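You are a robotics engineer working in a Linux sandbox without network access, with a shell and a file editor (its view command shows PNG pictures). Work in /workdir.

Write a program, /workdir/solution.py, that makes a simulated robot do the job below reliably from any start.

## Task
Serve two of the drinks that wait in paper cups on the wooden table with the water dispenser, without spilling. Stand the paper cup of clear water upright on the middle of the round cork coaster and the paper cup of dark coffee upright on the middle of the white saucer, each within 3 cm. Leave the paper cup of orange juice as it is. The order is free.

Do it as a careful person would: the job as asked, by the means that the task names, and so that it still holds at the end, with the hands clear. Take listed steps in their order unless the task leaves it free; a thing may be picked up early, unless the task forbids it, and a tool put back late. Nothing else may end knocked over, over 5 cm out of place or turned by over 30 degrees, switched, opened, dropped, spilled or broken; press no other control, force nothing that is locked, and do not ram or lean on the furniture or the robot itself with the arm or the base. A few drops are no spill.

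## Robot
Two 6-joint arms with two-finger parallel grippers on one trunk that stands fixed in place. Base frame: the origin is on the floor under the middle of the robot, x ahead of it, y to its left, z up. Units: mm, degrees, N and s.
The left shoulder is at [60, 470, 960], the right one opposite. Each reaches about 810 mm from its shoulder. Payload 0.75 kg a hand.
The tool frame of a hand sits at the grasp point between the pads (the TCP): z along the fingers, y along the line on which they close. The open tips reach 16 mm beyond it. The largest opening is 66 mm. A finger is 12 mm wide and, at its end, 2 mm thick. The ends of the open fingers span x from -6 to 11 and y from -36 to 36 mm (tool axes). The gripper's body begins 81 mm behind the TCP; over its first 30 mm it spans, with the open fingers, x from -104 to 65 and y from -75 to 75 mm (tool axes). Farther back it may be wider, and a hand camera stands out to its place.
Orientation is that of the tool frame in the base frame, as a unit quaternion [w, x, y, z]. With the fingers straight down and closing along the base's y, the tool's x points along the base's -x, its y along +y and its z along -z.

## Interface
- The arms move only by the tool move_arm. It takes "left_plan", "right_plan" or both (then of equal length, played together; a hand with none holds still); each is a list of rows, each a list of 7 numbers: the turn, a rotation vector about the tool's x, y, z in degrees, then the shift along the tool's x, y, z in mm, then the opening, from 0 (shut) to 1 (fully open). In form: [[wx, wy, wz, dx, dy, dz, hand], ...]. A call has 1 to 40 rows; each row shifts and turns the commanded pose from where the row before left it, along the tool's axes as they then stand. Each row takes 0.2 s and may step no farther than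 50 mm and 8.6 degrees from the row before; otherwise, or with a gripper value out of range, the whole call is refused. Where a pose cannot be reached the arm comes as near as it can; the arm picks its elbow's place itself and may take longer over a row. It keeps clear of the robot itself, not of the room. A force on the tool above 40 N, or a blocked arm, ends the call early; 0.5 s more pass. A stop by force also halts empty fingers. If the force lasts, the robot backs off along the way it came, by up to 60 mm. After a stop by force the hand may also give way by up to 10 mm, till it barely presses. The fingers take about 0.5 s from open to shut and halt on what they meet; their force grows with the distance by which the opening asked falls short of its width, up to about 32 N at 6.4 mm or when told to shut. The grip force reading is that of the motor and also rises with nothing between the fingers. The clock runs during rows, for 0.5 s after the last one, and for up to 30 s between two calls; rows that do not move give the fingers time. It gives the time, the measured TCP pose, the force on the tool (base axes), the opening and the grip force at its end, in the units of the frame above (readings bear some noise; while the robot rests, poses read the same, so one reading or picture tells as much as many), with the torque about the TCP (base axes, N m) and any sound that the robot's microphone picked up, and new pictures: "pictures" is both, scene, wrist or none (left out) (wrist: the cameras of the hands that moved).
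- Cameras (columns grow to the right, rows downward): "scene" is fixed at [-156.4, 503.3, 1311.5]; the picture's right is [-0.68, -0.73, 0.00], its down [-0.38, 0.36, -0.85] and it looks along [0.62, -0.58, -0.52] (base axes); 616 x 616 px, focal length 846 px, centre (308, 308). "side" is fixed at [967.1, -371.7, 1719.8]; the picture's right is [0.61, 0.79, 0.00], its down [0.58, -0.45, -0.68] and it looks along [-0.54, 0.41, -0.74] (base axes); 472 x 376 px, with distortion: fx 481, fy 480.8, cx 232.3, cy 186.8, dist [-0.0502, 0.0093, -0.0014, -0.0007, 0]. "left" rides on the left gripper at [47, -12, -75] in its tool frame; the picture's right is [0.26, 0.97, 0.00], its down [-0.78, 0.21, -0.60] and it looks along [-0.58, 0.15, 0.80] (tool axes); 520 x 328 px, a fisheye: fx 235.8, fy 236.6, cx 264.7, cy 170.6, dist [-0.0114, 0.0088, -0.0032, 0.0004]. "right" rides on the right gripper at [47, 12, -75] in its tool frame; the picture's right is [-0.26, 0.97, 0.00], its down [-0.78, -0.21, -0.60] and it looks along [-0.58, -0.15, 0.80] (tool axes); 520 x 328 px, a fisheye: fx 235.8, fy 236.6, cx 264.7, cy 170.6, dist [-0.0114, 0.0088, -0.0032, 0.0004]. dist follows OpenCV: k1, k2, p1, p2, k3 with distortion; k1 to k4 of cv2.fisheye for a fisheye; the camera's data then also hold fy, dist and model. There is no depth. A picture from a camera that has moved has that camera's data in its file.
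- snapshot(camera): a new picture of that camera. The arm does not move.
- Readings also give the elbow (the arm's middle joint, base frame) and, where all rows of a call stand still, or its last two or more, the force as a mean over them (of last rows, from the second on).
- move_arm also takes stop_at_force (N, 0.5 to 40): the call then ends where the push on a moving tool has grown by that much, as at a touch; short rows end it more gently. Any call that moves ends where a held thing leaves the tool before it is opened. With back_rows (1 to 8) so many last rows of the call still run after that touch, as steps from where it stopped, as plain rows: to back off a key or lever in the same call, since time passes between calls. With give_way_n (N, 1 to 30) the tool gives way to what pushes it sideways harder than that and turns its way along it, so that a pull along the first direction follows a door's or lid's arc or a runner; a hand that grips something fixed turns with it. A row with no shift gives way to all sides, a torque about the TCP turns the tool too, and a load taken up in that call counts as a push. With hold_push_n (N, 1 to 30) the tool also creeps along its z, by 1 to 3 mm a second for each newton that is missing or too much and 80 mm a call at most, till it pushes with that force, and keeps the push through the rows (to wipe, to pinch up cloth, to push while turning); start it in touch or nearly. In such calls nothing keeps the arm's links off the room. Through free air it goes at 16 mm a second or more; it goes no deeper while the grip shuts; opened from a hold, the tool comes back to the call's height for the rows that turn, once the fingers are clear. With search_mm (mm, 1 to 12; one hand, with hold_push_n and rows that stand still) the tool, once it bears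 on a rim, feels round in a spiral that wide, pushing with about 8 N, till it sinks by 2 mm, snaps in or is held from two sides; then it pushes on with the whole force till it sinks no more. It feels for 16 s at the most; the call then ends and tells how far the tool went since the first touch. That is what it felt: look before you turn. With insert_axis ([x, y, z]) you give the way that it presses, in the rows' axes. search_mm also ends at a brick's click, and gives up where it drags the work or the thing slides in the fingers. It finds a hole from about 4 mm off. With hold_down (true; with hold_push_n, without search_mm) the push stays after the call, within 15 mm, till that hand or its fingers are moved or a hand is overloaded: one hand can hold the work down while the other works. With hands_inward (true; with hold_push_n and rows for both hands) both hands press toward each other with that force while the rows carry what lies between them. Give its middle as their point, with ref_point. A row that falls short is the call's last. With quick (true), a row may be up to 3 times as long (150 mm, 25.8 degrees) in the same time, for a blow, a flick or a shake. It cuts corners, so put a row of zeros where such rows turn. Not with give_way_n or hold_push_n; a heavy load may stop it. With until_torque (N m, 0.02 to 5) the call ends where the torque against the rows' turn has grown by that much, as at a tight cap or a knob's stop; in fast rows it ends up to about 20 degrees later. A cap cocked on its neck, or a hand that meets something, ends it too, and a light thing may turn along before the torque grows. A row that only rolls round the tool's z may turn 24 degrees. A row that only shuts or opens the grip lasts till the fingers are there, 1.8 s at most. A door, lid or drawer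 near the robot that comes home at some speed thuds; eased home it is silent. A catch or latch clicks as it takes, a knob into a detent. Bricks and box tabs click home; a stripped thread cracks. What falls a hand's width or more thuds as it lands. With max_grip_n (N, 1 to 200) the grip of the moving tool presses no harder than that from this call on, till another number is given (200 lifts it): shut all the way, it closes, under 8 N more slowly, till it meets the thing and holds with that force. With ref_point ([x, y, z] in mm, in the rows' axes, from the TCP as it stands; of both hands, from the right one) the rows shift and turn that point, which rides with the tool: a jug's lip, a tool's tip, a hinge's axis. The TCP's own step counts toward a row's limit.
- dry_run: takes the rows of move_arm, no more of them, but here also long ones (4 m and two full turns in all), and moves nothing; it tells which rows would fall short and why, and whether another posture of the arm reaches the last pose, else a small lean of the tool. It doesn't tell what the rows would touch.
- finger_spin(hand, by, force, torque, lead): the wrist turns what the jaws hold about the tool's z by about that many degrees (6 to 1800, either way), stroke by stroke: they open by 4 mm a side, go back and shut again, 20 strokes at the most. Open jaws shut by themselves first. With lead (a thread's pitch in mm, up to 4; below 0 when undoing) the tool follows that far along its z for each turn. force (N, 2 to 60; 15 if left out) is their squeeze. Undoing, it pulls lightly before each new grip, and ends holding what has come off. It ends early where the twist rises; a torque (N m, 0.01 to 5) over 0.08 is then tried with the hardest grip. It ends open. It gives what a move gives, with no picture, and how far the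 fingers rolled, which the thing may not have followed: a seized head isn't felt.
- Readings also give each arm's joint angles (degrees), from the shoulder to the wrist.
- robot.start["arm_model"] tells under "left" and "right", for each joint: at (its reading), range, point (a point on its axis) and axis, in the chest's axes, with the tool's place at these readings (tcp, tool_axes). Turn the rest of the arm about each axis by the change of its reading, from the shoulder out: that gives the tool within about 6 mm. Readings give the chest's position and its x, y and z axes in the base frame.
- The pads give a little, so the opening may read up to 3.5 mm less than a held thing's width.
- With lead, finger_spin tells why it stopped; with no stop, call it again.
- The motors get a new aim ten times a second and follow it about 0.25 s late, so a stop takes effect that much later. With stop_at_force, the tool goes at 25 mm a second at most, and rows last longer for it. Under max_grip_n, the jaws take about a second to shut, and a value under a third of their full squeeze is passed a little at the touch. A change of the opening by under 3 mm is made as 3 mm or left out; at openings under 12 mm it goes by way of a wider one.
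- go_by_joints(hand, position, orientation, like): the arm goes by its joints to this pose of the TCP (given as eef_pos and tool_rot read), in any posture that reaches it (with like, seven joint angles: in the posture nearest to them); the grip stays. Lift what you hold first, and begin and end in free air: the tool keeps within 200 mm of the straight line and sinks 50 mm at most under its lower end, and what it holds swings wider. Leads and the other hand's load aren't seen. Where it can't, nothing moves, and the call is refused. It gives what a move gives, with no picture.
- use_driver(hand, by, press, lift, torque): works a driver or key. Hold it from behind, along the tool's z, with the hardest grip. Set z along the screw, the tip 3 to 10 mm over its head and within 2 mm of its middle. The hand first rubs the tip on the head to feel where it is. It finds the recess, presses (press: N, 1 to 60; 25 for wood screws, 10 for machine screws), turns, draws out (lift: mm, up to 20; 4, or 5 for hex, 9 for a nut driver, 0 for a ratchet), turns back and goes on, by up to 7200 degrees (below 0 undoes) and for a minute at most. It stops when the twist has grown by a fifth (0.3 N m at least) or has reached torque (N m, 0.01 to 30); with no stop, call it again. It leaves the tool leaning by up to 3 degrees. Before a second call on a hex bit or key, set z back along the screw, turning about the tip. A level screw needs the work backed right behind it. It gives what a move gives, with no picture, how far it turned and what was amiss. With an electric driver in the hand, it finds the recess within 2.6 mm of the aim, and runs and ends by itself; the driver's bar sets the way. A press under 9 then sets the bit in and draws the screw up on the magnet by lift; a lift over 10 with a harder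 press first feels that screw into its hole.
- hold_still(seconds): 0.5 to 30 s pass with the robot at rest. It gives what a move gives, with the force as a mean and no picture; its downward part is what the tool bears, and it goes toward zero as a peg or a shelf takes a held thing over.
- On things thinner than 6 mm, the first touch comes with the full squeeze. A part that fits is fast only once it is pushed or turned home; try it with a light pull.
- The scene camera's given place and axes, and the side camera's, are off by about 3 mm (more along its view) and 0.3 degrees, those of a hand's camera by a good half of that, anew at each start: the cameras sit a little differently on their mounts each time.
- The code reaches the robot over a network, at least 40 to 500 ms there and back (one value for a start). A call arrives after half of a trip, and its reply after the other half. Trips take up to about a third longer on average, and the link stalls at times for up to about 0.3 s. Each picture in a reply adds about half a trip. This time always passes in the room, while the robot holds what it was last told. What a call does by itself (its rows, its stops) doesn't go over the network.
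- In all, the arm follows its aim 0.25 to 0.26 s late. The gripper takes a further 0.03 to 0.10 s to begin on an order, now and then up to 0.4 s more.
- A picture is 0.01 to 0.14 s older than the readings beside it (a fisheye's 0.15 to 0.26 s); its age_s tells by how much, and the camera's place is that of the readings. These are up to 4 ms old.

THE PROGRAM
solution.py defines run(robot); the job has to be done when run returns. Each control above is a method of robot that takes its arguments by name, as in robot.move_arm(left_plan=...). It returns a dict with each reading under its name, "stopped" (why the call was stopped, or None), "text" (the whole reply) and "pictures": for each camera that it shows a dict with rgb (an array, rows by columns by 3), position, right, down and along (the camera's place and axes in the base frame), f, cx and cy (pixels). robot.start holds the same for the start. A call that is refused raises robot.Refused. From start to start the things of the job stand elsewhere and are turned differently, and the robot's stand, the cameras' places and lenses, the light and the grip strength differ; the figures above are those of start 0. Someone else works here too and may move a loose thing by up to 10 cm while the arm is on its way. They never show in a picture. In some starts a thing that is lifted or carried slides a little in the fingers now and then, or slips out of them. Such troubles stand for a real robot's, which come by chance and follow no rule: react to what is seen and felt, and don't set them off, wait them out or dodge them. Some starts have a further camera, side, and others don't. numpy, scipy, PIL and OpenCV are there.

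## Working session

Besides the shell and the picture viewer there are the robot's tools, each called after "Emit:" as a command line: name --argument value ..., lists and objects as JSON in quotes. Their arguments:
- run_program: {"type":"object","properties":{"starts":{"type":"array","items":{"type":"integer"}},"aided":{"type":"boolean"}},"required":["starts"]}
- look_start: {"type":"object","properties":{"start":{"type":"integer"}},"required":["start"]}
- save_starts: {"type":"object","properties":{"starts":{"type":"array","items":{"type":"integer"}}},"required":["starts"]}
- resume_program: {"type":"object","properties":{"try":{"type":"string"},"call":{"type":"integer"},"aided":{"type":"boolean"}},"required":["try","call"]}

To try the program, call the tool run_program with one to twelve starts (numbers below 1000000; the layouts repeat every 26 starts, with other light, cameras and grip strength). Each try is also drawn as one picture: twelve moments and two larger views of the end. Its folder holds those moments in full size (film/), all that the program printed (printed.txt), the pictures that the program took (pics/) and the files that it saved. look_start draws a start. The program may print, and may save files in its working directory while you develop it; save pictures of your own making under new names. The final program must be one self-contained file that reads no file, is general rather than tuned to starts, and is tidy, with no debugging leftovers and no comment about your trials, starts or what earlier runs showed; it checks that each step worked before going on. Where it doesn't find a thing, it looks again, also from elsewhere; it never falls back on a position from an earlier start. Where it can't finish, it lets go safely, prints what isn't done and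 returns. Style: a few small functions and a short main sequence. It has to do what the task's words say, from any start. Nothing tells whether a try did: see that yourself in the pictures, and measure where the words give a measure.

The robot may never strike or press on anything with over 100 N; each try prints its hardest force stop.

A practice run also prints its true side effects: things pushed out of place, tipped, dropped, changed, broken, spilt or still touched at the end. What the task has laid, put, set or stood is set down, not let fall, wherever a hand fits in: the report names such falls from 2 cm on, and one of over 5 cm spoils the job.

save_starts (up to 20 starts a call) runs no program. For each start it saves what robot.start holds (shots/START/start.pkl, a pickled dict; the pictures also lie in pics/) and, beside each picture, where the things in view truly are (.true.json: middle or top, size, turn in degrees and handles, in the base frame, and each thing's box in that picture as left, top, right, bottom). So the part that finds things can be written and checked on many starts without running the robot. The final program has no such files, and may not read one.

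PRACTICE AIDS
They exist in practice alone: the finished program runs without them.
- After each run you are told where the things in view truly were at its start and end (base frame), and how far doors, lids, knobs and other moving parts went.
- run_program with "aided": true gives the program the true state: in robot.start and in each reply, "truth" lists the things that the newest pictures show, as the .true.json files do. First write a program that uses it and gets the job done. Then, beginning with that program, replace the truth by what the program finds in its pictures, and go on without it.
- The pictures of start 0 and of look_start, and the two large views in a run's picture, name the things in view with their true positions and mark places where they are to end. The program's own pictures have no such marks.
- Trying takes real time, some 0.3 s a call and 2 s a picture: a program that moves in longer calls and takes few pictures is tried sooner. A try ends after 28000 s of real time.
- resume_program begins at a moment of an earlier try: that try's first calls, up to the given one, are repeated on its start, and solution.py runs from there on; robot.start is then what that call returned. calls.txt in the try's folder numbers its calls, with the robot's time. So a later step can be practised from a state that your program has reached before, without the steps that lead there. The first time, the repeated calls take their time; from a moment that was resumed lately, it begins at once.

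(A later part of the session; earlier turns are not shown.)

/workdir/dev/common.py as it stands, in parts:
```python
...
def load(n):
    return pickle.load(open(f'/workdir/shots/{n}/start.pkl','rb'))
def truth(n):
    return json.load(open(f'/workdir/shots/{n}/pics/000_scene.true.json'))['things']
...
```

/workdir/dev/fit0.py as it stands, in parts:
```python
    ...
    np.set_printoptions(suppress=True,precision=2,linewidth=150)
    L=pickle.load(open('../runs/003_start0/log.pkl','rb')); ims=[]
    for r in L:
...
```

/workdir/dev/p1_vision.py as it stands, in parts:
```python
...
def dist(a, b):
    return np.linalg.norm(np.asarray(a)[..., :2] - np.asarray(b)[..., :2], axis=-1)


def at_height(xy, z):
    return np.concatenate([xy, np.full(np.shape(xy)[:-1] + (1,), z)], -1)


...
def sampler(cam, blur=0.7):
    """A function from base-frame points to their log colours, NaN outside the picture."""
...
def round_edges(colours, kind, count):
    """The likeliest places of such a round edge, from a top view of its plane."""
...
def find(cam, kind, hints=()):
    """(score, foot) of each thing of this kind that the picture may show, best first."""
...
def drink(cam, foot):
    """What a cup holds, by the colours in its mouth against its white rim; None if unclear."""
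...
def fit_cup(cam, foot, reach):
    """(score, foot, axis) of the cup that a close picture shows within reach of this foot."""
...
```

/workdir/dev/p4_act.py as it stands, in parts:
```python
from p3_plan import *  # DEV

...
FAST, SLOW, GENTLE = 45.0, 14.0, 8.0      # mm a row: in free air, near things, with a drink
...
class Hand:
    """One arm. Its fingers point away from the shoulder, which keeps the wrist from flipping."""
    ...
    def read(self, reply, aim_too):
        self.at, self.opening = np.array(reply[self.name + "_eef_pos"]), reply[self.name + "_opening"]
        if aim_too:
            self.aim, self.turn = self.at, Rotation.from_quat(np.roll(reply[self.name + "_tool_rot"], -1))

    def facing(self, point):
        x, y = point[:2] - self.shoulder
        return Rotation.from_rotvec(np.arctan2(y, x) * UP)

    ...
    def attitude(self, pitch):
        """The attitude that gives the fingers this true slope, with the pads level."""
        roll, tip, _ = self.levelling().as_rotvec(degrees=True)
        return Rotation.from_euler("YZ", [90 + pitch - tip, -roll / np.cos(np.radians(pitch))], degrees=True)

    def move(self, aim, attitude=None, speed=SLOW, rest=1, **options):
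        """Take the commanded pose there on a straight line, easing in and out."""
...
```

View /workdir/view/m.png

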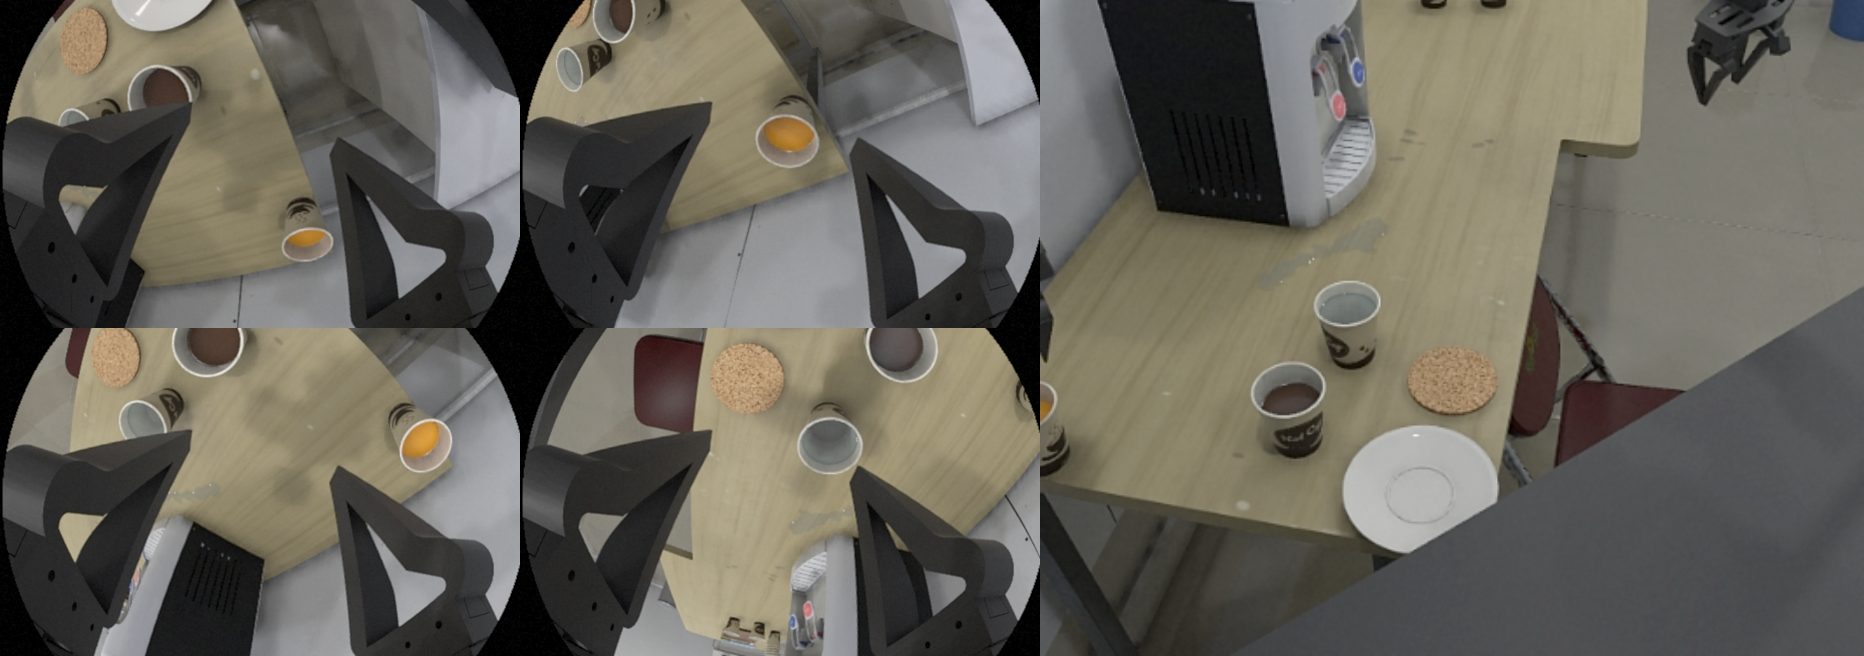

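```bash
cd /workdir/dev; cat > t_juice.py <<'EOF'
from p4_act import *
import pickle,glob
from t_plan import world
C=pickle.load(open('../runs/009_start32/log.pkl','rb'))
for i in (0,7,11):
    cam=C[i][2]['pictures']['left']
    print(i,[(round(s,2),f,drink(cam,f)) for s,f in find(cam,'cup')[:4]])
    print('   hough',round_edges(sampler(cam,0.8),'cup',6).tolist())
    s,f,a=fit_cup(cam,np.array([521,412,750.]),48); print('   fit',s,f,np.degrees(a),drink(cam,f))
EOF
sed -i 's/^from p3_plan import \*$/from p3_plan import */' t_plan.py; cd /tmp; PYTHONPATH=/workdir/dev python3 - <<'EOF'
exec(open('/workdir/dev/t_juice.py').read().replace("'../runs","'/workdir/runs"))
EOF
grep -h "look left" /workdir/runs/009_*/log.txt | sed 's/  */ /g' | cut -c1-200
```

```text
 look left:#7 coaster [456.8 -3.6] 0.75; coffee [435.2 212.2] 0.77; juice [555.8 445.9] 0.67; water [537. 73.7] 0.58;
 look left:#7 juice [618.8 422.6] 0.54;
 look left:#7 water [442.7 79.2] 0.59;
 look left:#11 water [466.8 80.6] 0.48; coffee [405.1 185.2] 0.41;
 look left:#15 coaster [384.9 7.9] 0.86; water [486.5 61.3] 0.4;
 look left:#7 saucer [382. 166.] 0.55; coffee [526.1 275.6] 0.41;
 look left:#11 saucer [383.1 157.4] 0.54; coffee [526.4 271.6] 0.7; water [627.5 87.2] 0.68;
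 look left:#15 saucer [383.2 151. ] 0.46; coaster [602.9 -72.4] 0.76; coffee [526. 269.6] 0.76; water [627. 88.9] 0.4;
 look left:#19Traceback (most recent call last):
  File "<stdin>", line 1, in <module>
  File "<string>", line 1, in <module>
  File "/workdir/dev/p4_act.py", line 1, in <module>
    from p3_plan import *  # DEV
    ^^^^^^^^^^^^^^^^^^^^^
  File "/workdir/dev/p3_plan.py", line 1, in <module>
    from p2_world import *  # DEV
    ^^^^^^^^^^^^^^^^^^^^^^
  File "/workdir/dev/p2_world.py", line 1, in <module>
    from p1_vision import *  # DEV
    ^^^^^^^^^^^^^^^^^^^^^^^
  File "/workdir/dev/p1_vision.py", line 10, in <module>
    import cv2
ModuleNotFoundError: No module named 'cv2'
```

```bash
cd /workdir/dev; python3 t_juice.py; grep -h "look left\|look right" -A1 /workdir/runs/009_start37/log.txt | sed 's/  */ /g' | cut -c1-200; sed -n '1,/PLAN/p' /workdir/runs/009_start37/log.txt | grep '^#' | cut -c1-150
```

```text
0 [(0.47, array([398., 181., 748.]), 'water'), (0.15, array([577., 621., 763.]), None), (0.14, array([624., -12., 726.]), 'water'), (0.07, array([409.,  39., 744.]), None)]
   hough [[628.0, 10.0], [570.0, 616.0], [408.0, -22.0], [412.0, 22.0], [392.0, 180.0], [584.0, 24.0]]
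   fit 0.7407961487770081 [554. 392. 763.] [-4. -2. 57.] juice
7 [(0.59, array([443.,  79., 722.]), 'water'), (0.21, array([376., 214., 742.]), 'coffee'), (0.18, array([447.,  12., 745.]), None), (0.12, array([425., 511., 743.]), None)]
   hough [[430.0, 110.0], [474.0, 20.0], [444.0, 510.0], [476.0, 180.0], [360.0, 600.0], [374.0, 216.0]]
   fit 0.7502513527870178 [533. 416. 754.] [-3. -5. 57.] juice
11 [(0.48, array([467.,  81., 743.]), 'water'), (0.41, array([405., 185., 722.]), 'coffee'), (0.19, array([633.,  29., 781.]), None), (0.14, array([ 611., -226.,  758.]), None)]
   hough [[460.0, 86.0], [654.0, 8.0], [596.0, -218.0], [400.0, 196.0], [660.0, -360.0], [366.0, -152.0]]
   fit 0.7986282110214233 [557. 410. 764.] [-4. -4. 57.] juice
 look left:#7 saucer [382. 166.] 0.55; coffee [526.1 275.6] 0.41;
#8 t13.6 L 8 rows d [ -74.5 -143.1 13.1] at [448.5 245.9 981.9] open 65.9 0.0 F [-15.3 9.6 -5.2] j456 [-0.4 67.8 0.4] 
--
 look left:#11 saucer [383.1 157.4] 0.54; coffee [526.4 271.6] 0.7; water [627.5 87.2] 0.68;
#12 t18.2 L 9 rows d [ -64.5 -168.8 11.4] at [395.8 73.7 980.5] open 65.9 0.1 F [-13.8 17.3 -7.3] j456 [-0.7 75.3 0.2] 
--
 look left:#15 saucer [383.2 151. ] 0.46; coaster [602.9 -72.4] 0.76; coffee [526. 269.6] 0.76; water [627. 88.9] 0.4;
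#16 t24.9 L 20 rows d [105.1 457.9 -18.5] at [478.8 556.7 982.2] open 65.9 0.0 F [-11.3 -3.7 -1.7] j456 [ 0.5 66.6 -0.2] 
--
 look left:#19
#20 t29.1 L 8 rows d [ 64. -149.1 -11.3] at [427.8 405.8 977. ] open 65.9 0.1 F [14.9 -1.9 0.7] j456 [ 0.1 63.6 0.1] 
--
 look right:#23
#24 t33.3 R 8 rows d [-74.5 143.1 13.1] at [ 448.3 -246.7 983.6] open 65.9 0.0 F [-13. -8.5 -4.9] j456 [ 0.5 67.7 -0.2] 
--
 look right:#27 coaster [595.8 -80.2] 0.62;
#28 t37.7 R 9 rows d [-64.5 168.8 11.4] at [394.3 -73.4 984.6] open 65.9 0.0 F [-11. -12. -3.3] j456 [-0.1 75.4 0. ] 
--
 look right:#31 saucer [384.5 142.7] 0.59; coaster [612.1 -73.5] 0.58; water [633.6 98. ] 0.65; coffee [525.8 272.2] 0.63;
#32 t44.3 R 20 rows d [ 105.1 -457.9 -18.5] at [ 479.3 -557.7 978.3] open 65.9 0.0 F [-14. 3.6 -4.6] j456 [ 1.5 66. -1. ] 
--
 look right:#35
#36 t48.7 R 8 rows d [ 64. 149.1 -11.3] at [ 424.8 -406.2 974.5] open 65.9 0.1 F [14.1 1.9 2.5] j456 [ 0.8 63.6 -0.6] 
#1 t2.2 L 8 rows d [40.9 21.3 47.6] at [425.  404.4 976.1] open 65.9 0.0 F [15.7 -3.4  2.9] j456 [ 0.  63.5  0.1]  
#2 t7.9 R 25 rows d [   6.8 -288.3  -31.9] at [ 424.9 -405.4  974.3] open 65.9 0.0 F [14.6  4.1  2.6] j456 [ 0.8 63.9 -0.8]  
#8 t13.6 L 8 rows d [ -74.5 -143.1   13.1] at [448.5 245.9 981.9] open 65.9 0.0 F [-15.3   9.6  -5.2] j456 [-0.4 67.8  0.4]  
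#12 t18.2 L 9 rows d [ -64.5 -168.8   11.4] at [395.8  73.7 980.5] open 65.9 0.1 F [-13.8  17.3  -7.3] j456 [-0.7 75.3  0.2]  
#16 t24.9 L 20 rows d [105.1 457.9 -18.5] at [478.8 556.7 982.2] open 65.9 0.0 F [-11.3  -3.7  -1.7] j456 [ 0.5 66.6 -0.2]  
#20 t29.1 L 8 rows d [  64.  -149.1  -11.3] at [427.8 405.8 977. ] open 65.9 0.1 F [14.9 -1.9  0.7] j456 [ 0.1 63.6  0.1]  
#24 t33.3 R 8 rows d [-74.5 143.1  13.1] at [ 448.3 -246.7  983.6] open 65.9 0.0 F [-13.   -8.5  -4.9] j456 [ 0.5 67.7 -0.2]  
#28 t37.7 R 9 rows d [-64.5 168.8  11.4] at [394.3 -73.4 984.6] open 65.9 0.0 F [-11.  -12.   -3.3] j456 [-0.1 75.4  0. ]  
#32 t44.3 R 20 rows d [ 105.1 -457.9  -18.5] at [ 479.3 -557.7  978.3] open 65.9 0.0 F [-14.    3.6  -4.6] j456 [ 1.5 66.  -1. ]  
#36 t48.7 R 8 rows d [ 64.  149.1 -11.3] at [ 424.8 -406.2  974.5] open 65.9 0.1 F [14.1  1.9  2.5] j456 [ 0.8 63.6 -0.6]  
```

```bash
cd /workdir/dev; cat > t_juice.py <<'EOF'
from p4_act import *
import pickle,glob,re
from common import load,truth
def world(n):
    T=[t for t in truth(n) if 'size' in t and 'centre' in t]
    cups=sorted([t for t in T if t['name']=='paper cup'],key=lambda t:t['centre'][1])
    w={nm:np.array(t['centre'][:2]) for nm,t in zip(['water','coffee','juice'],cups)}
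    w.update({t['name']:np.array(t['centre'][:2]) for t in T if t['name']!='paper cup'}); 
    if n%26==22: w['juice']=np.array([657.,401])
    return w
def orange(cam):
    r,g,b=np.moveaxis(sampler(cam)(at_height(AREA,TABLE+RIM_H-10)),-1,0)
    share=cv2.GaussianBlur(np.float32((r-b>1.1)&(g-b>0.65)&(r>4)),(0,0),8)
    return share.max(),AREA.reshape(-1,2)[share.argmax()]
if __name__=='__main__':
    res=[]
    for n in list(range(26))+list(range(100,120)):
        s=load(n); w=world(n)
        for cn,cam in s['pictures'].items():
            sc,xy=orange(cam); res.append((cn,n,round(float(sc),2),int(dist(xy,w['juice']))))
    for cn in('scene','side','left','right'):
        r=[x for x in res if x[0]==cn]
        print(cn,'true',sorted([(x[2],x[3]) for x in r if x[3]<60 and x[2]>0]),'\n   false',sorted([(x[2],x[1]) for x in r if x[3]>=60])[-4:])
    ims=[]
    for d in sorted(glob.glob('../runs/009_*')):
        n=int(d.split('start')[1]); w=world(n%26)
        for i,(nm,k,r) in enumerate(pickle.load(open(d+'/log.pkl','rb'))[:17]):
            if k.get('camera')=='left' and (i==7 or n in(32,37)):
                cam=r['pictures']['left']; sc,xy=orange(cam); print(n,i,sc,xy-w['juice']); ims.append(cam['rgb'][:,:,::-1])
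    ims=ims[:9]
    while len(ims)%3: ims.append(0*ims[0])
    cv2.imwrite('../view/m.png',np.vstack([np.hstack(ims[i:i+3]) for i in range(0,len(ims),3)]))
EOF
python3 t_juice.py
```

```text
scene true [(0.01, 9), (0.03, 6), (0.05, 31), (0.07, 7), (0.08, 4), (0.09, 21), (0.21, 22), (0.22, 7), (0.23, 7), (0.25, 10), (0.26, 4), (0.28, 13), (0.36, 12), (0.36, 13), (0.37, 6), (0.45, 10), (0.48, 7), (0.49, 7), (0.53, 17), (0.57, 9), (0.6, 4), (0.66, 3)] 
   false [(0.0, 114), (0.0, 116), (0.0, 118), (0.0, 119)]
side true [(0.04, 24), (0.15, 7), (0.15, 10), (0.19, 4), (0.2, 2), (0.33, 7), (0.33, 11), (0.34, 1), (0.36, 4), (0.37, 4), (0.38, 1), (0.4, 2), (0.41, 6), (0.45, 6), (0.47, 2), (0.5, 2), (0.5, 4), (0.54, 10), (0.6, 5), (0.61, 4), (0.62, 4), (0.65, 3), (0.66, 2)] 
   false [(0.0, 116), (0.0, 117), (0.0, 118), (0.0, 119)]
left true [(0.01, 30), (0.12, 4), (0.12, 17), (0.13, 17), (0.15, 33), (0.19, 38), (0.2, 8), (0.2, 21), (0.21, 37), (0.24, 29), (0.25, 43), (0.29, 21), (0.3, 8), (0.31, 3), (0.31, 21), (0.31, 29), (0.31, 33), (0.32, 25), (0.33, 6), (0.34, 6), (0.34, 25), (0.34, 28), (0.34, 34), (0.35, 22), (0.35, 31), (0.36, 32), (0.37, 10), (0.38, 22), (0.4, 21), (0.4, 21), (0.41, 4), (0.43, 12), (0.43, 21), (0.45, 7), (0.49, 11), (0.5, 8), (0.54, 11), (0.57, 54), (0.59, 4), (0.6, 30), (0.67, 22)] 
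   false [(0.0, 103), (0.0, 115), (0.0, 118), (0.12, 117)]
right true [] 
   false [(0.01, 115), (0.01, 117), (0.02, 9), (0.02, 107)]
26 7 0.51543707 [-8.  0.]
30 7 0.48360437 [ -3. -12.]
32 7 0.7022771 [ 7. -2.]
32 11 0.71096736 [37.  0.]
32 15 0.0 [-371. -812.]
37 7 0.37943625 [9. 1.]
37 11 0.3141367 [ 9. -1.]
37 15 0.0 [-511. -877.]
```

View /workdir/view/m.png

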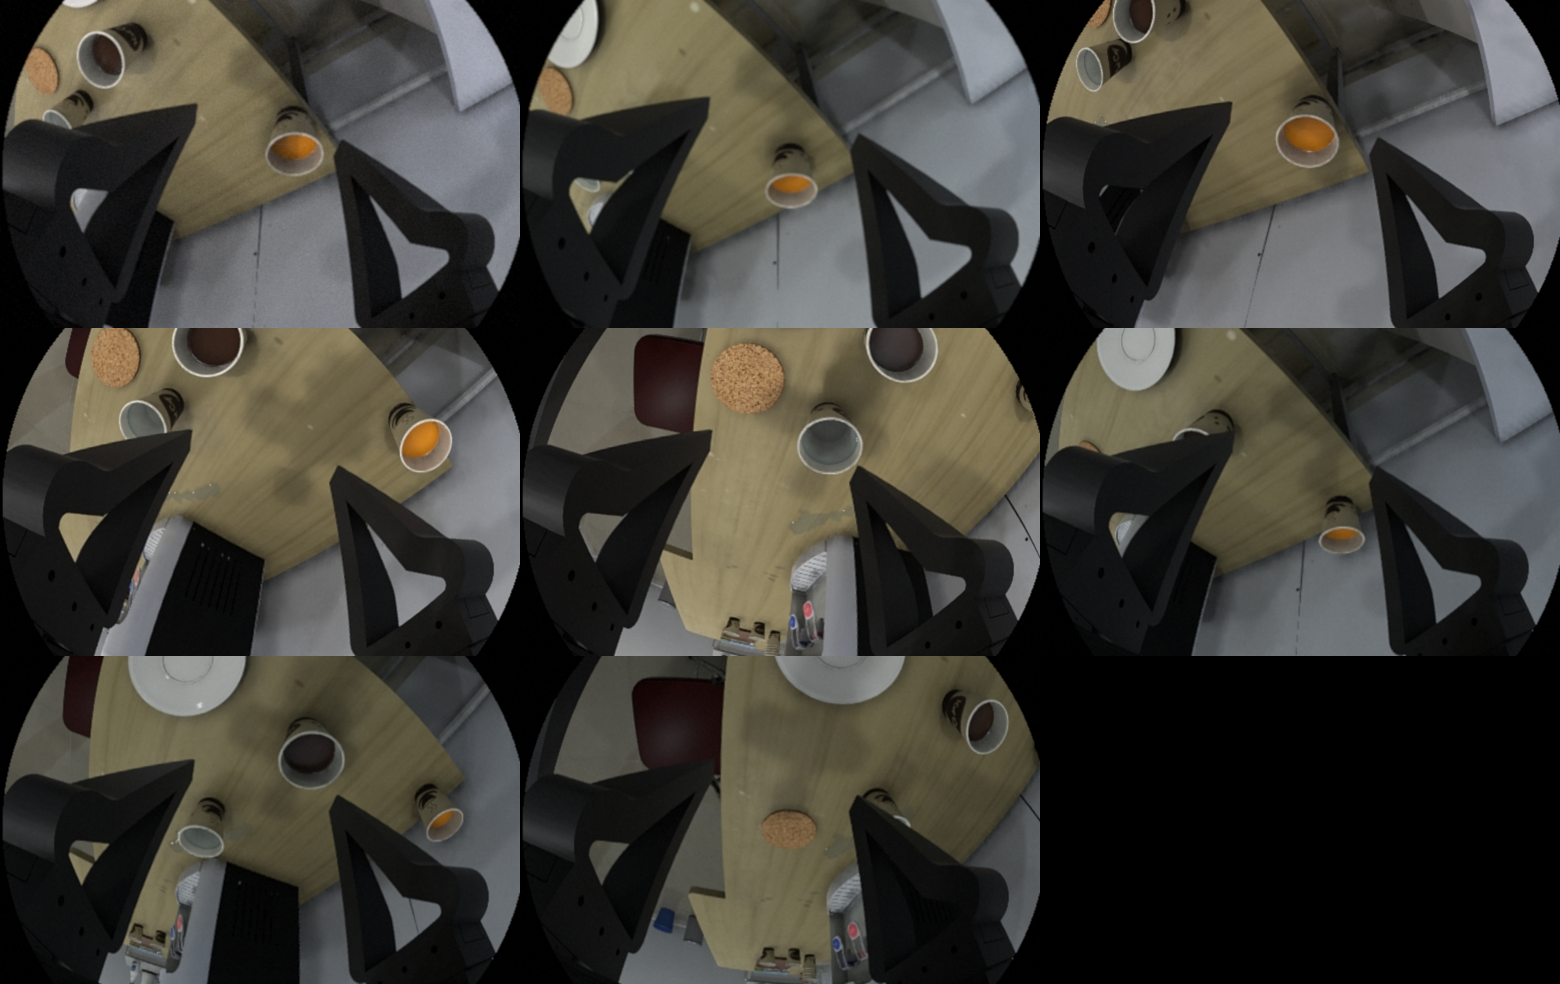

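```bash
cd /workdir; sed -n '/^#6[4-9]/,/^#93/p' runs/009_start37/log.txt | sed 's/  */ /g' | cut -c1-190 | head -70; cat > dev/t_touch.py <<'EOF'
import sys,re
for d in sys.argv[1:]:
    seq=[];z=None;op=66
    for l in open(d+'/log.txt'):
        l=re.sub(' +',' ',l)
        m=re.search(r'open ([\d.]+) [\d.]+ F',l)
        if m:
            if float(m[1])>60 and op<60: print(d[-9:],' '.join('%s/%s/%s'%s for s in seq[-6:])); seq=[]
            op=float(m[1])
        m=re.search(r'TRUE.*paper cup \[[^,]*,[^,]*, ([\d.]+)\]',l)
        if m: z=int(float(m[1]))-790
        m=re.search(r'slid ([\d.-]+) open [\d.]+ place \[ ?[\d.-]+ [\d.-]+ ([\d.]+) ?\]',l)
        if m: seq.append((z,round(float(m[2])-750),float(m[1])))
EOF
python3 dev/t_touch.py runs/009_start*
```

```text
#64 t92.4 L 21 rows d [ 12. -91.8 -16.4] at [373.1 153.9 820.1] open 48.2 3.8 F [ 10.5 -7.6 -12. ] j456 [ 0.6 -26.3 -1.4] 
 TRUE paper cup [379.0, 160.0, 825.0] tilt 1
#65 hold match 0.82 slid 0.75 open 48.2 place [378.1 160.5 785.6]
 look scene:#66 saucer [372.9 158.6] 0.54; coaster [591.7 -60.8] 0.84; water [614.8 97. ] 0.74;
 look side:#67 saucer [376.9 160.5] 0.78; coaster [599.5 -66.7] 0.85; water [618. 97.9] 0.7; coffee [353.4 199.5] 0.62;
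#68 hold match 0.82 slid 0.75 open 48.2 place [378.1 160.5 785.6]
 disc 0.49 seen-guess [10.7 4.5 -1.7] seen-foot [ 5.5 -6.5 -37.2]
#69 t96.2 L 4 rows d [-5.5 2.5 7.2] at [377.9 151.4 823.2] open 48.2 4.3 F [-6. 6.8 -4.5] j456 [ 0.7 -25.3 -1.5] 
 TRUE paper cup [384.0, 157.0, 828.0] tilt 1
#70 hold match 0.82 slid 0.75 open 48.2 place [372.2 162.4 790.3]
#71 t98.3 L 6 rows d [14.4 -0.1 11.1] at [378.9 150.3 811.3] open 48.2 3.5 F [-7.5 8.6 6.6] j456 [ 0.8 -28.4 -1.5] 
 TRUE paper cup [385.0, 156.0, 816.0] tilt 1
#72 hold match 0.86 slid 0.75 open 48.2 place [373.2 161.3 778.4]
#73 t100.2 L 5 rows d [9.7 0. 5.6] at [378.8 150.8 801.3] open 48.2 4.2 F [-6.9 4.6 7. ] j456 [ 0.7 -30.5 -1.4] 
 TRUE paper cup [385.0, 157.0, 806.0] tilt 1
#74 hold match 0.91 slid 0.50 open 48.2 place [373.1 161.8 768.2]
#75 t101.9 L 4 rows d [ 4.5 -0.2 2.1] at [379. 150.8 797.8] open 48.2 3.6 F [-1.1 3.8 5.8] j456 [ 0.9 -31.5 -1.4] 
 TRUE paper cup [385.0, 157.0, 803.0] tilt 1
#76 hold match 0.90 slid 0.50 open 48.2 place [373.3 161.8 764.7]
#77 t103.4 L 3 rows d [ 3.1 -0.4 0.9] at [379.1 150.6 795.4] open 48.2 3.9 F [-0.5 2.5 6.1] j456 [ 0.9 -32.2 -1.5] 
 TRUE paper cup [385.0, 157.0, 800.0] tilt 1
#78 hold match 0.90 slid 0.50 open 48.2 place [373.4 161.6 762.3]
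#79 t104.9 L 3 rows d [ 3.2 -0.3 0.7] at [379.2 150.3 794.2] open 48.2 4.0 F [ 2.6 -3.7 4. ] j456 [ 1. -32.9 -1.5] 
 TRUE paper cup [385.0, 156.0, 799.0] tilt 2
#80 TRUE paper cup [385.0, 157.0, 799.0] tilt 2
 hold match 0.90 slid 0.50 open 48.2 place [373.5 161.3 761.1]
#81 t106.4 L 3 rows d [ 3.4 -0.2 0.5] at [378.9 150.4 791.5] open 48.2 4.4 F [ 5.3 -3.6 5.4] j456 [ 1. -33.9 -1.4] 
 TRUE paper cup [385.0, 157.0, 797.0] tilt 2
#82 hold match 0.90 slid 0.50 open 48.2 place [373.2 161.4 758.4]
#83 t107.9 L 3 rows d [ 3.2 -0. 0.7] at [379.1 150.2 791.1] open 48.2 3.8 F [ 4. -2.1 8.6] j456 [ 1. -34.6 -1.4] 
 TRUE paper cup [386.0, 156.0, 796.0] tilt 1
#84 hold match 0.91 slid 1.00 open 48.2 place [373.4 161.2 758.5]
#85 t109.4 L 3 rows d [ 3.4 -0. 0.5] at [379.2 149.9 789.5] open 48.2 4.1 F [ 4.7 -4.3 8.1] j456 [ 1. -35.6 -1.4] 
 TRUE paper cup [385.0, 157.0, 796.0] tilt 0
#86 hold match 0.89 slid 2.00 open 48.2 place [373.5 160.9 757.9]
#87 t111.9 L 5 rows d [0. 0. 0.] at [379.3 150.7 789.2] open 65.9 0.1 F [-0.8 1.7 -1.1] j456 [ 1.2 -35.5 -1.6] 
 TRUE paper cup [386.0, 157.0, 796.0] tilt 0
#88 t113.6 L 5 rows d [-17.1 3.9 -1.9] at [376.7 155.3 784.2] open 65.9 0.1 F [ -4.8 3.6 -10.6] j456 [ 0.5 -32.2 -1.4] 
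#89 t118.4 L 21 rows d [ -1.4 0. -158.3] at [294.1 238. 891.8] open 65.9 0.0 F [ 8.7 -8.3 -10.1] j456 [ 2.1 -19.5 -2.7] 
#90 t120.1 L 5 rows d [-45.5 0.3 -34.9] at [291.2 241.4 944.3] open 65.9 0.0 F [ 0.2 -1.9 -12.2] j456 [ 8.3 -1. -9.3] 
#91 t121.3 L 23 rows d [-52. 206.5 -10.4] at [292.7 243.7 944.2] open 65.9 0.0 F [ -1.1 -2.1 -12.4] j456 [ 9. 0.4 -10. ] ["left hand out of reach, approached as far as the arm can: row 3 (ro
 look scene:#92 saucer [375.8 159.1] 0.44; coaster [591.6 -60.7] 0.84; water [615.2 96.7] 0.7;
 look side:#93 saucer [377.1 159.2] 0.8; coaster [599.5 -66.4] 0.85; coffee [385.1 160.4] 0.86; water [617.9 98.1] 0.7;
#94 t127.9 L 22 rows d [-55.3 201.7 -14.3] at [424.5 404.8 985. ] open 65.9 0.1 F [-13.9 1.4 -6.2] j456 [ 1.3 63.7 -0.8] 
PLAN [Move(cup='water', hand='left', pitch=44.0, to=array([570., 40.])), Move(cup='water', hand='right', pitch=38.0, to=array([591.6, -60.7]))] unseen set()
#95 t132.8 L 18 rows d [-134.1 -185.7 105. ] at [511.8 170.7 961.3] open 65.9 0.0 F [-9.8 7.1 0.9] j456 [ 1.2 15.8 -1. ] 
 TRUE water dispenser [911.0, 17.0, 933.0] tilt 0 | drip grille [833.0, -60.0, 776.0] tilt 1 | drip tray [833.0, -61.0, 767.0] tilt 0
#96 t135.1 L 8 rows d [35.9 -0. 34.7] at [516.3 166.4 914.8] open 65.9 0.1 F [ 3.9 -3.7 6.2] j456 [ 1.7 7.3 -1.5] 
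 look scene:#97 saucer [375.8 159.1] 0.79; coaster [591.6 -60.8] 0.84; coffee [384.9 158.9] 0.8; water [616.1 97.2] 0.49;
 look side:#98 saucer [377.2 159. ] 0.8; coaster [599.5 -66.5] 0.85; coffee [385.2 160.2] 0.85; water [618. 98.1] 0.7;
#99 cup fit 0.75 foot-tcp [ 129.2 -11.3 -162.6] lean [-0.6 -0.7]
#100 t139.9 L 10 rows d [ 7.1 -9.3 60.8] at [539.6 139.5 862.7] open 65.9 0.1 F [-12.8 8.3 5.3] j456 [ 7. 4.3 -7.6] 
#101 cup fit 0.71 foot-tcp [ 93.1 0.4 -110. ] lean [-0.6 -0.5]
#102 t142.5 L 7 rows d [-5.4 0.6 38.3] at [566.9 120.2 842. ] open 65.9 0.0 F [-16.1 10.3 2.9] j456 [ 3.6 5.3 -4.1] 
 look scene:#103 saucer [375.7 159.1] 0.79; coaster [591.6 -60.7] 0.84; coffee [384.8 158.9] 0.79;
 look side:#104 saucer [377. 159.3] 0.8; coaster [599.4 -66.5] 0.85; coffee [385. 160.3] 0.86; water [618.1 97.8] 0.71;
#105 cup fit 0.68 foot-tcp [ 59.1 0.8 -89.2] lean [-0.6 -0.5]
#106 t146.7 L 6 rows d [ 3.2 0.8 34.3] at [586.5 106.9 815.5] open 65.9 0.0 F [-18.4 10.1 4.9] j456 [ 3.3 6. -4.1] 
#107 cup fit 0.85 foot-tcp [ 35. 0.9 -62.8] lean [ 0.6 -0.5]
#108 t148.8 L 5 rows d [ 0.9 0.8 21.7] at [599.5 98.6 800.3] open 65.9 0.0 F [-16.6 12.3 5. ] j456 [ 1.8 7. -2.1] 
 TRUE folding chair [425.0, -224.0, 356.0] tilt 0
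#109 cup fit 0.71 foot-tcp [ 19.1 0.7 -46.5] lean [-1.2 -0.6]
#110 t150.9 L 5 rows d [ 0.2 0.7 20.9] at [612.5 89.4 786.1] open 65.9 0.1 F [-20.4 12. 5.6] j456 [ 1.8 8.5 -2.3] 
#111 cup fit 0.51 foot-tcp [ 2.4 1. -33.2] lean [-0.4 -0.8]
#112 t156.6 L 20 rows d [0. 0. 0.] at [613.6 89.5 786. ] open 48.5 3.5 F [-12.6 4.9 4.2] j456 [ 1.8 8.8 -2.2] 
#113 TRUE paper cup [618.0, 95.0, 790.0] tilt 0
#114 t158.9 L 7 rows d [-14.5 0.2 -13.7] at [611.7 91.4 785.3] open 48.3 3.9 F [ 16.1 -11. -8.2] j456 [ 1.4 10.1 -1.7] 
 TRUE paper cup [616.0, 97.0, 790.0] tilt 0
#115 hold match 0.98 slid 0.25 open 48.3 place [613.3 98.6 749.5]
#116 t161.2 L 7 rows d [-14.9 0.2 -14. ] at [609.8 92.5 798.7] open 48.3 3.7 F [ 18.6 -12.8 -11.5] j456 [ 1.3 12.4 -1.8] 
9_start26 21/20/-4.5 15/13/-4.5 13/11/-4.5 8/6/-4.5 6/5/-3.75 6/4/-1.75
9_start26 22/22/1.5 16/16/1.25 12/12/1.25 10/10/1.25 6/6/1.75 6/6/3.25
9_start30 21/20/0.75 17/16/0.75 14/12/0.5 11/10/0.5 7/5/0.75 6/5/2.0
9_start30 12/12/-0.25 8/8/-0.25 2/2/-0.25 0/0/0.25 0/0/0.75 0/0/1.75
9_start30 31/33/1.75 16/18/1.25 12/14/1.0 7/9/1.5 6/8/2.25 6/8/3.25
9_start36 5/4/0.5 3/3/0.5 0/0/0.5 0/0/1.0 0/0/1.5 0/0/2.5
9_start36 9/11/1.5 6/9/1.75 6/9/2.25 6/9/2.25 6/9/2.5 6/9/4.25
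9_start36 19/14/-3.0 16/11/-3.0 12/7/-3.0 7/2/-3.25 6/2/-3.0 6/1/-1.75
9_start37 13/15/0.5 10/12/0.5 9/11/0.5 7/8/0.5 6/8/1.0 6/8/2.0
9_start37 12/12/0.25 8/8/0.25 3/3/0.0 0/0/0.5 0/0/1.25 0/0/2.75
9_start37 24/27/1.0 14/17/0.25 10/13/0.25 7/10/1.0 6/10/1.5 6/9/3.0
9_start38 12/13/3.0 7/7/2.75 3/3/2.75 0/1/3.5 0/1/3.5 0/1/5.75
9_start38 19/16/2.25 15/11/2.0 9/5/1.75 6/3/2.5 6/3/3.25 6/3/4.25
9_start38 33/35/4.5 28/31/4.5 17/18/3.75 12/14/3.5 8/10/3.75 6/9/5.25
```

```bash
cd /workdir; cat > solution.py <<'EOF'
import sys; sys.path.append('/workdir/dev')
from p4_act import *
def run(robot):
    h=Hand(robot,'left')
    def show(t,r=None):
        if r is None: r=robot.hold_still(seconds=0.5)
        q=Rotation.from_quat(np.roll(r['left_tool_rot'],-1))
        print(t,r['time'],h.facing(h.aim).inv().apply(np.array(r['left_eef_pos'])-h.aim),(h.turn.inv()*q).as_rotvec(degrees=True),r['left_joint angles'][4:])
    def jump(p,pitch):
        h.aim=np.array(p,float); h.turn=h.facing(h.aim)*h.attitude(pitch)
        r=robot.go_by_joints(hand='left',position=list(p),orientation=np.roll(h.turn.as_quat(),1).tolist(),like=[10,0,0,109,0,64,0]); h.read(r,False); show('jump',r); return r
    r=jump([424,406,980],80); print(r['text'][-300:])
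    print(robot.dry_run(left_plan=[[0,0,0,0,0,0,1]])['text'])
    show('still')
    for dz in (30,-30): h.move(h.aim+dz*UP); show('dz %d'%dz)
    h.move(np.array([380,280,950.]),h.attitude(38),FAST); show('stage')
    for dz in (-30,30,30,-30): h.move(h.aim+dz*UP); show('dz %d'%dz)
    jump([424,406,980],80)
    for dz in (30,-30): h.move(h.aim+dz*UP); show('dz %d'%dz)
EOF
```

```text
(no output)
```

Emit:
run_program --starts '[37]' --aided true

```text
start 37: the program ran to its end; ended at 34 s after 22 calls; force stops 0; side effects: none; picture: runs/010_start37/film.png
truly, at the start (base frame, mm): paper cup middle [617.0, 95.0, 790.0], turned -143.0 degrees; coaster top [597.0, -66.0, 756.0], turned -41.0 degrees; paper cup middle [520.0, 274.0, 790.0], turned 159.0 degrees; saucer top [376.0, 157.0, 756.0], turned -64.0 degrees; coaster middle [597.0, -66.0, 753.0], turned -41.0 degrees; paper cup middle [661.0, 477.0, 790.0], turned -45.0 degrees; saucer middle [376.0, 157.0, 760.0], turned -64.0 degrees; hot tap lever middle [798.0, -29.0, 913.0], turned to -0.0 degrees (shut 0.0, open 13.0)
truly, at the end (base frame, mm): paper cup middle [617.0, 95.0, 790.0], turned -143.0 degrees; coaster top [597.0, -66.0, 756.0], turned -41.0 degrees; paper cup middle [520.0, 274.0, 790.0], turned 159.0 degrees; saucer top [376.0, 157.0, 756.0], turned -64.0 degrees; coaster middle [597.0, -66.0, 753.0], turned -41.0 degrees; paper cup middle [661.0, 477.0, 790.0], turned -45.0 degrees; saucer middle [376.0, 157.0, 760.0], turned -64.0 degrees; hot tap lever middle [798.0, -29.0, 913.0], turned to -0.0 degrees (shut 0.0, open 13.0)
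truly, parts that move: hot tap lever turns from 0 (shut) to 13 (open) degrees: -0 at the start, -0 to -0 on the way, -0 at the end
jump 1.4 [  0.3  -1.6 -10.9] [-0.   1.9 -0.2] [0.0, 63.8, 0.4]
e: [3.9, 4.1, 1.9]
right_wrist_torque: [-0.24, 0.35, 0.02]
right_opening: 65.9
right_finger_force: 0.0
right_joint angles: [46.0, 28.7, 0.0, 69.7, -0.1, 82.4, 45.8]
right_elbow: [196.2, -328.9, 1195.0]
chest position: [0.1, -0.1, 959.9]
chest axes: [[1.0, 0.0, 0.0], [0.0, 1.0, 0.0], [0.0, 0.0, 1.0]]
every row is in reach
still 2.6 [ -0.2  -1.4 -11.3] [-0.   1.9 -0.2] [0.0, 63.7, 0.4]
dz 30 5.7 [ -2.3  -0.9 -16. ] [ 0.   2.3 -0.2] [0.0, 68.8, 0.3]
dz -30 8.6 [-1.  -0.8 -2.5] [-0.   0.4 -0.2] [0.0, 63.7, 0.3]
stage 14.2 [ 0.1  1.2 -2.3] [-0.2  0.6  0.1] [0.4, -1.3, -0.7]
dz -30 17.2 [ 0.5 -0.9 -0.1] [0.1 0.4 0.2] [0.2, -9.1, -0.3]
dz 30 20.2 [ -4.3   0.5 -14. ] [-0.1  2.1  0. ] [2.2, -1.9, -2.3]
dz 30 23.2 [ -3.8  -0.5 -13.7] [0.  2.1 0.2] [-0.5, 5.8, 0.2]
dz -30 26.1 [-0.4  0.5 -1.4] [-0.   0.4  0.2] [0.5, -1.4, -0.8]
jump 28.3 [-3.4 -1.9 -5.7] [0.2 0.7 0.3] [0.2, 63.1, -0.2]
dz 30 31.3 [ -1.9  -0.8 -13.7] [0.2 2.  0.1] [0.2, 68.9, -0.2]
dz -30 34.3 [-0.7 -0.7 -0.8] [0.2 0.3 0. ] [0.2, 63.7, -0.2]
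```

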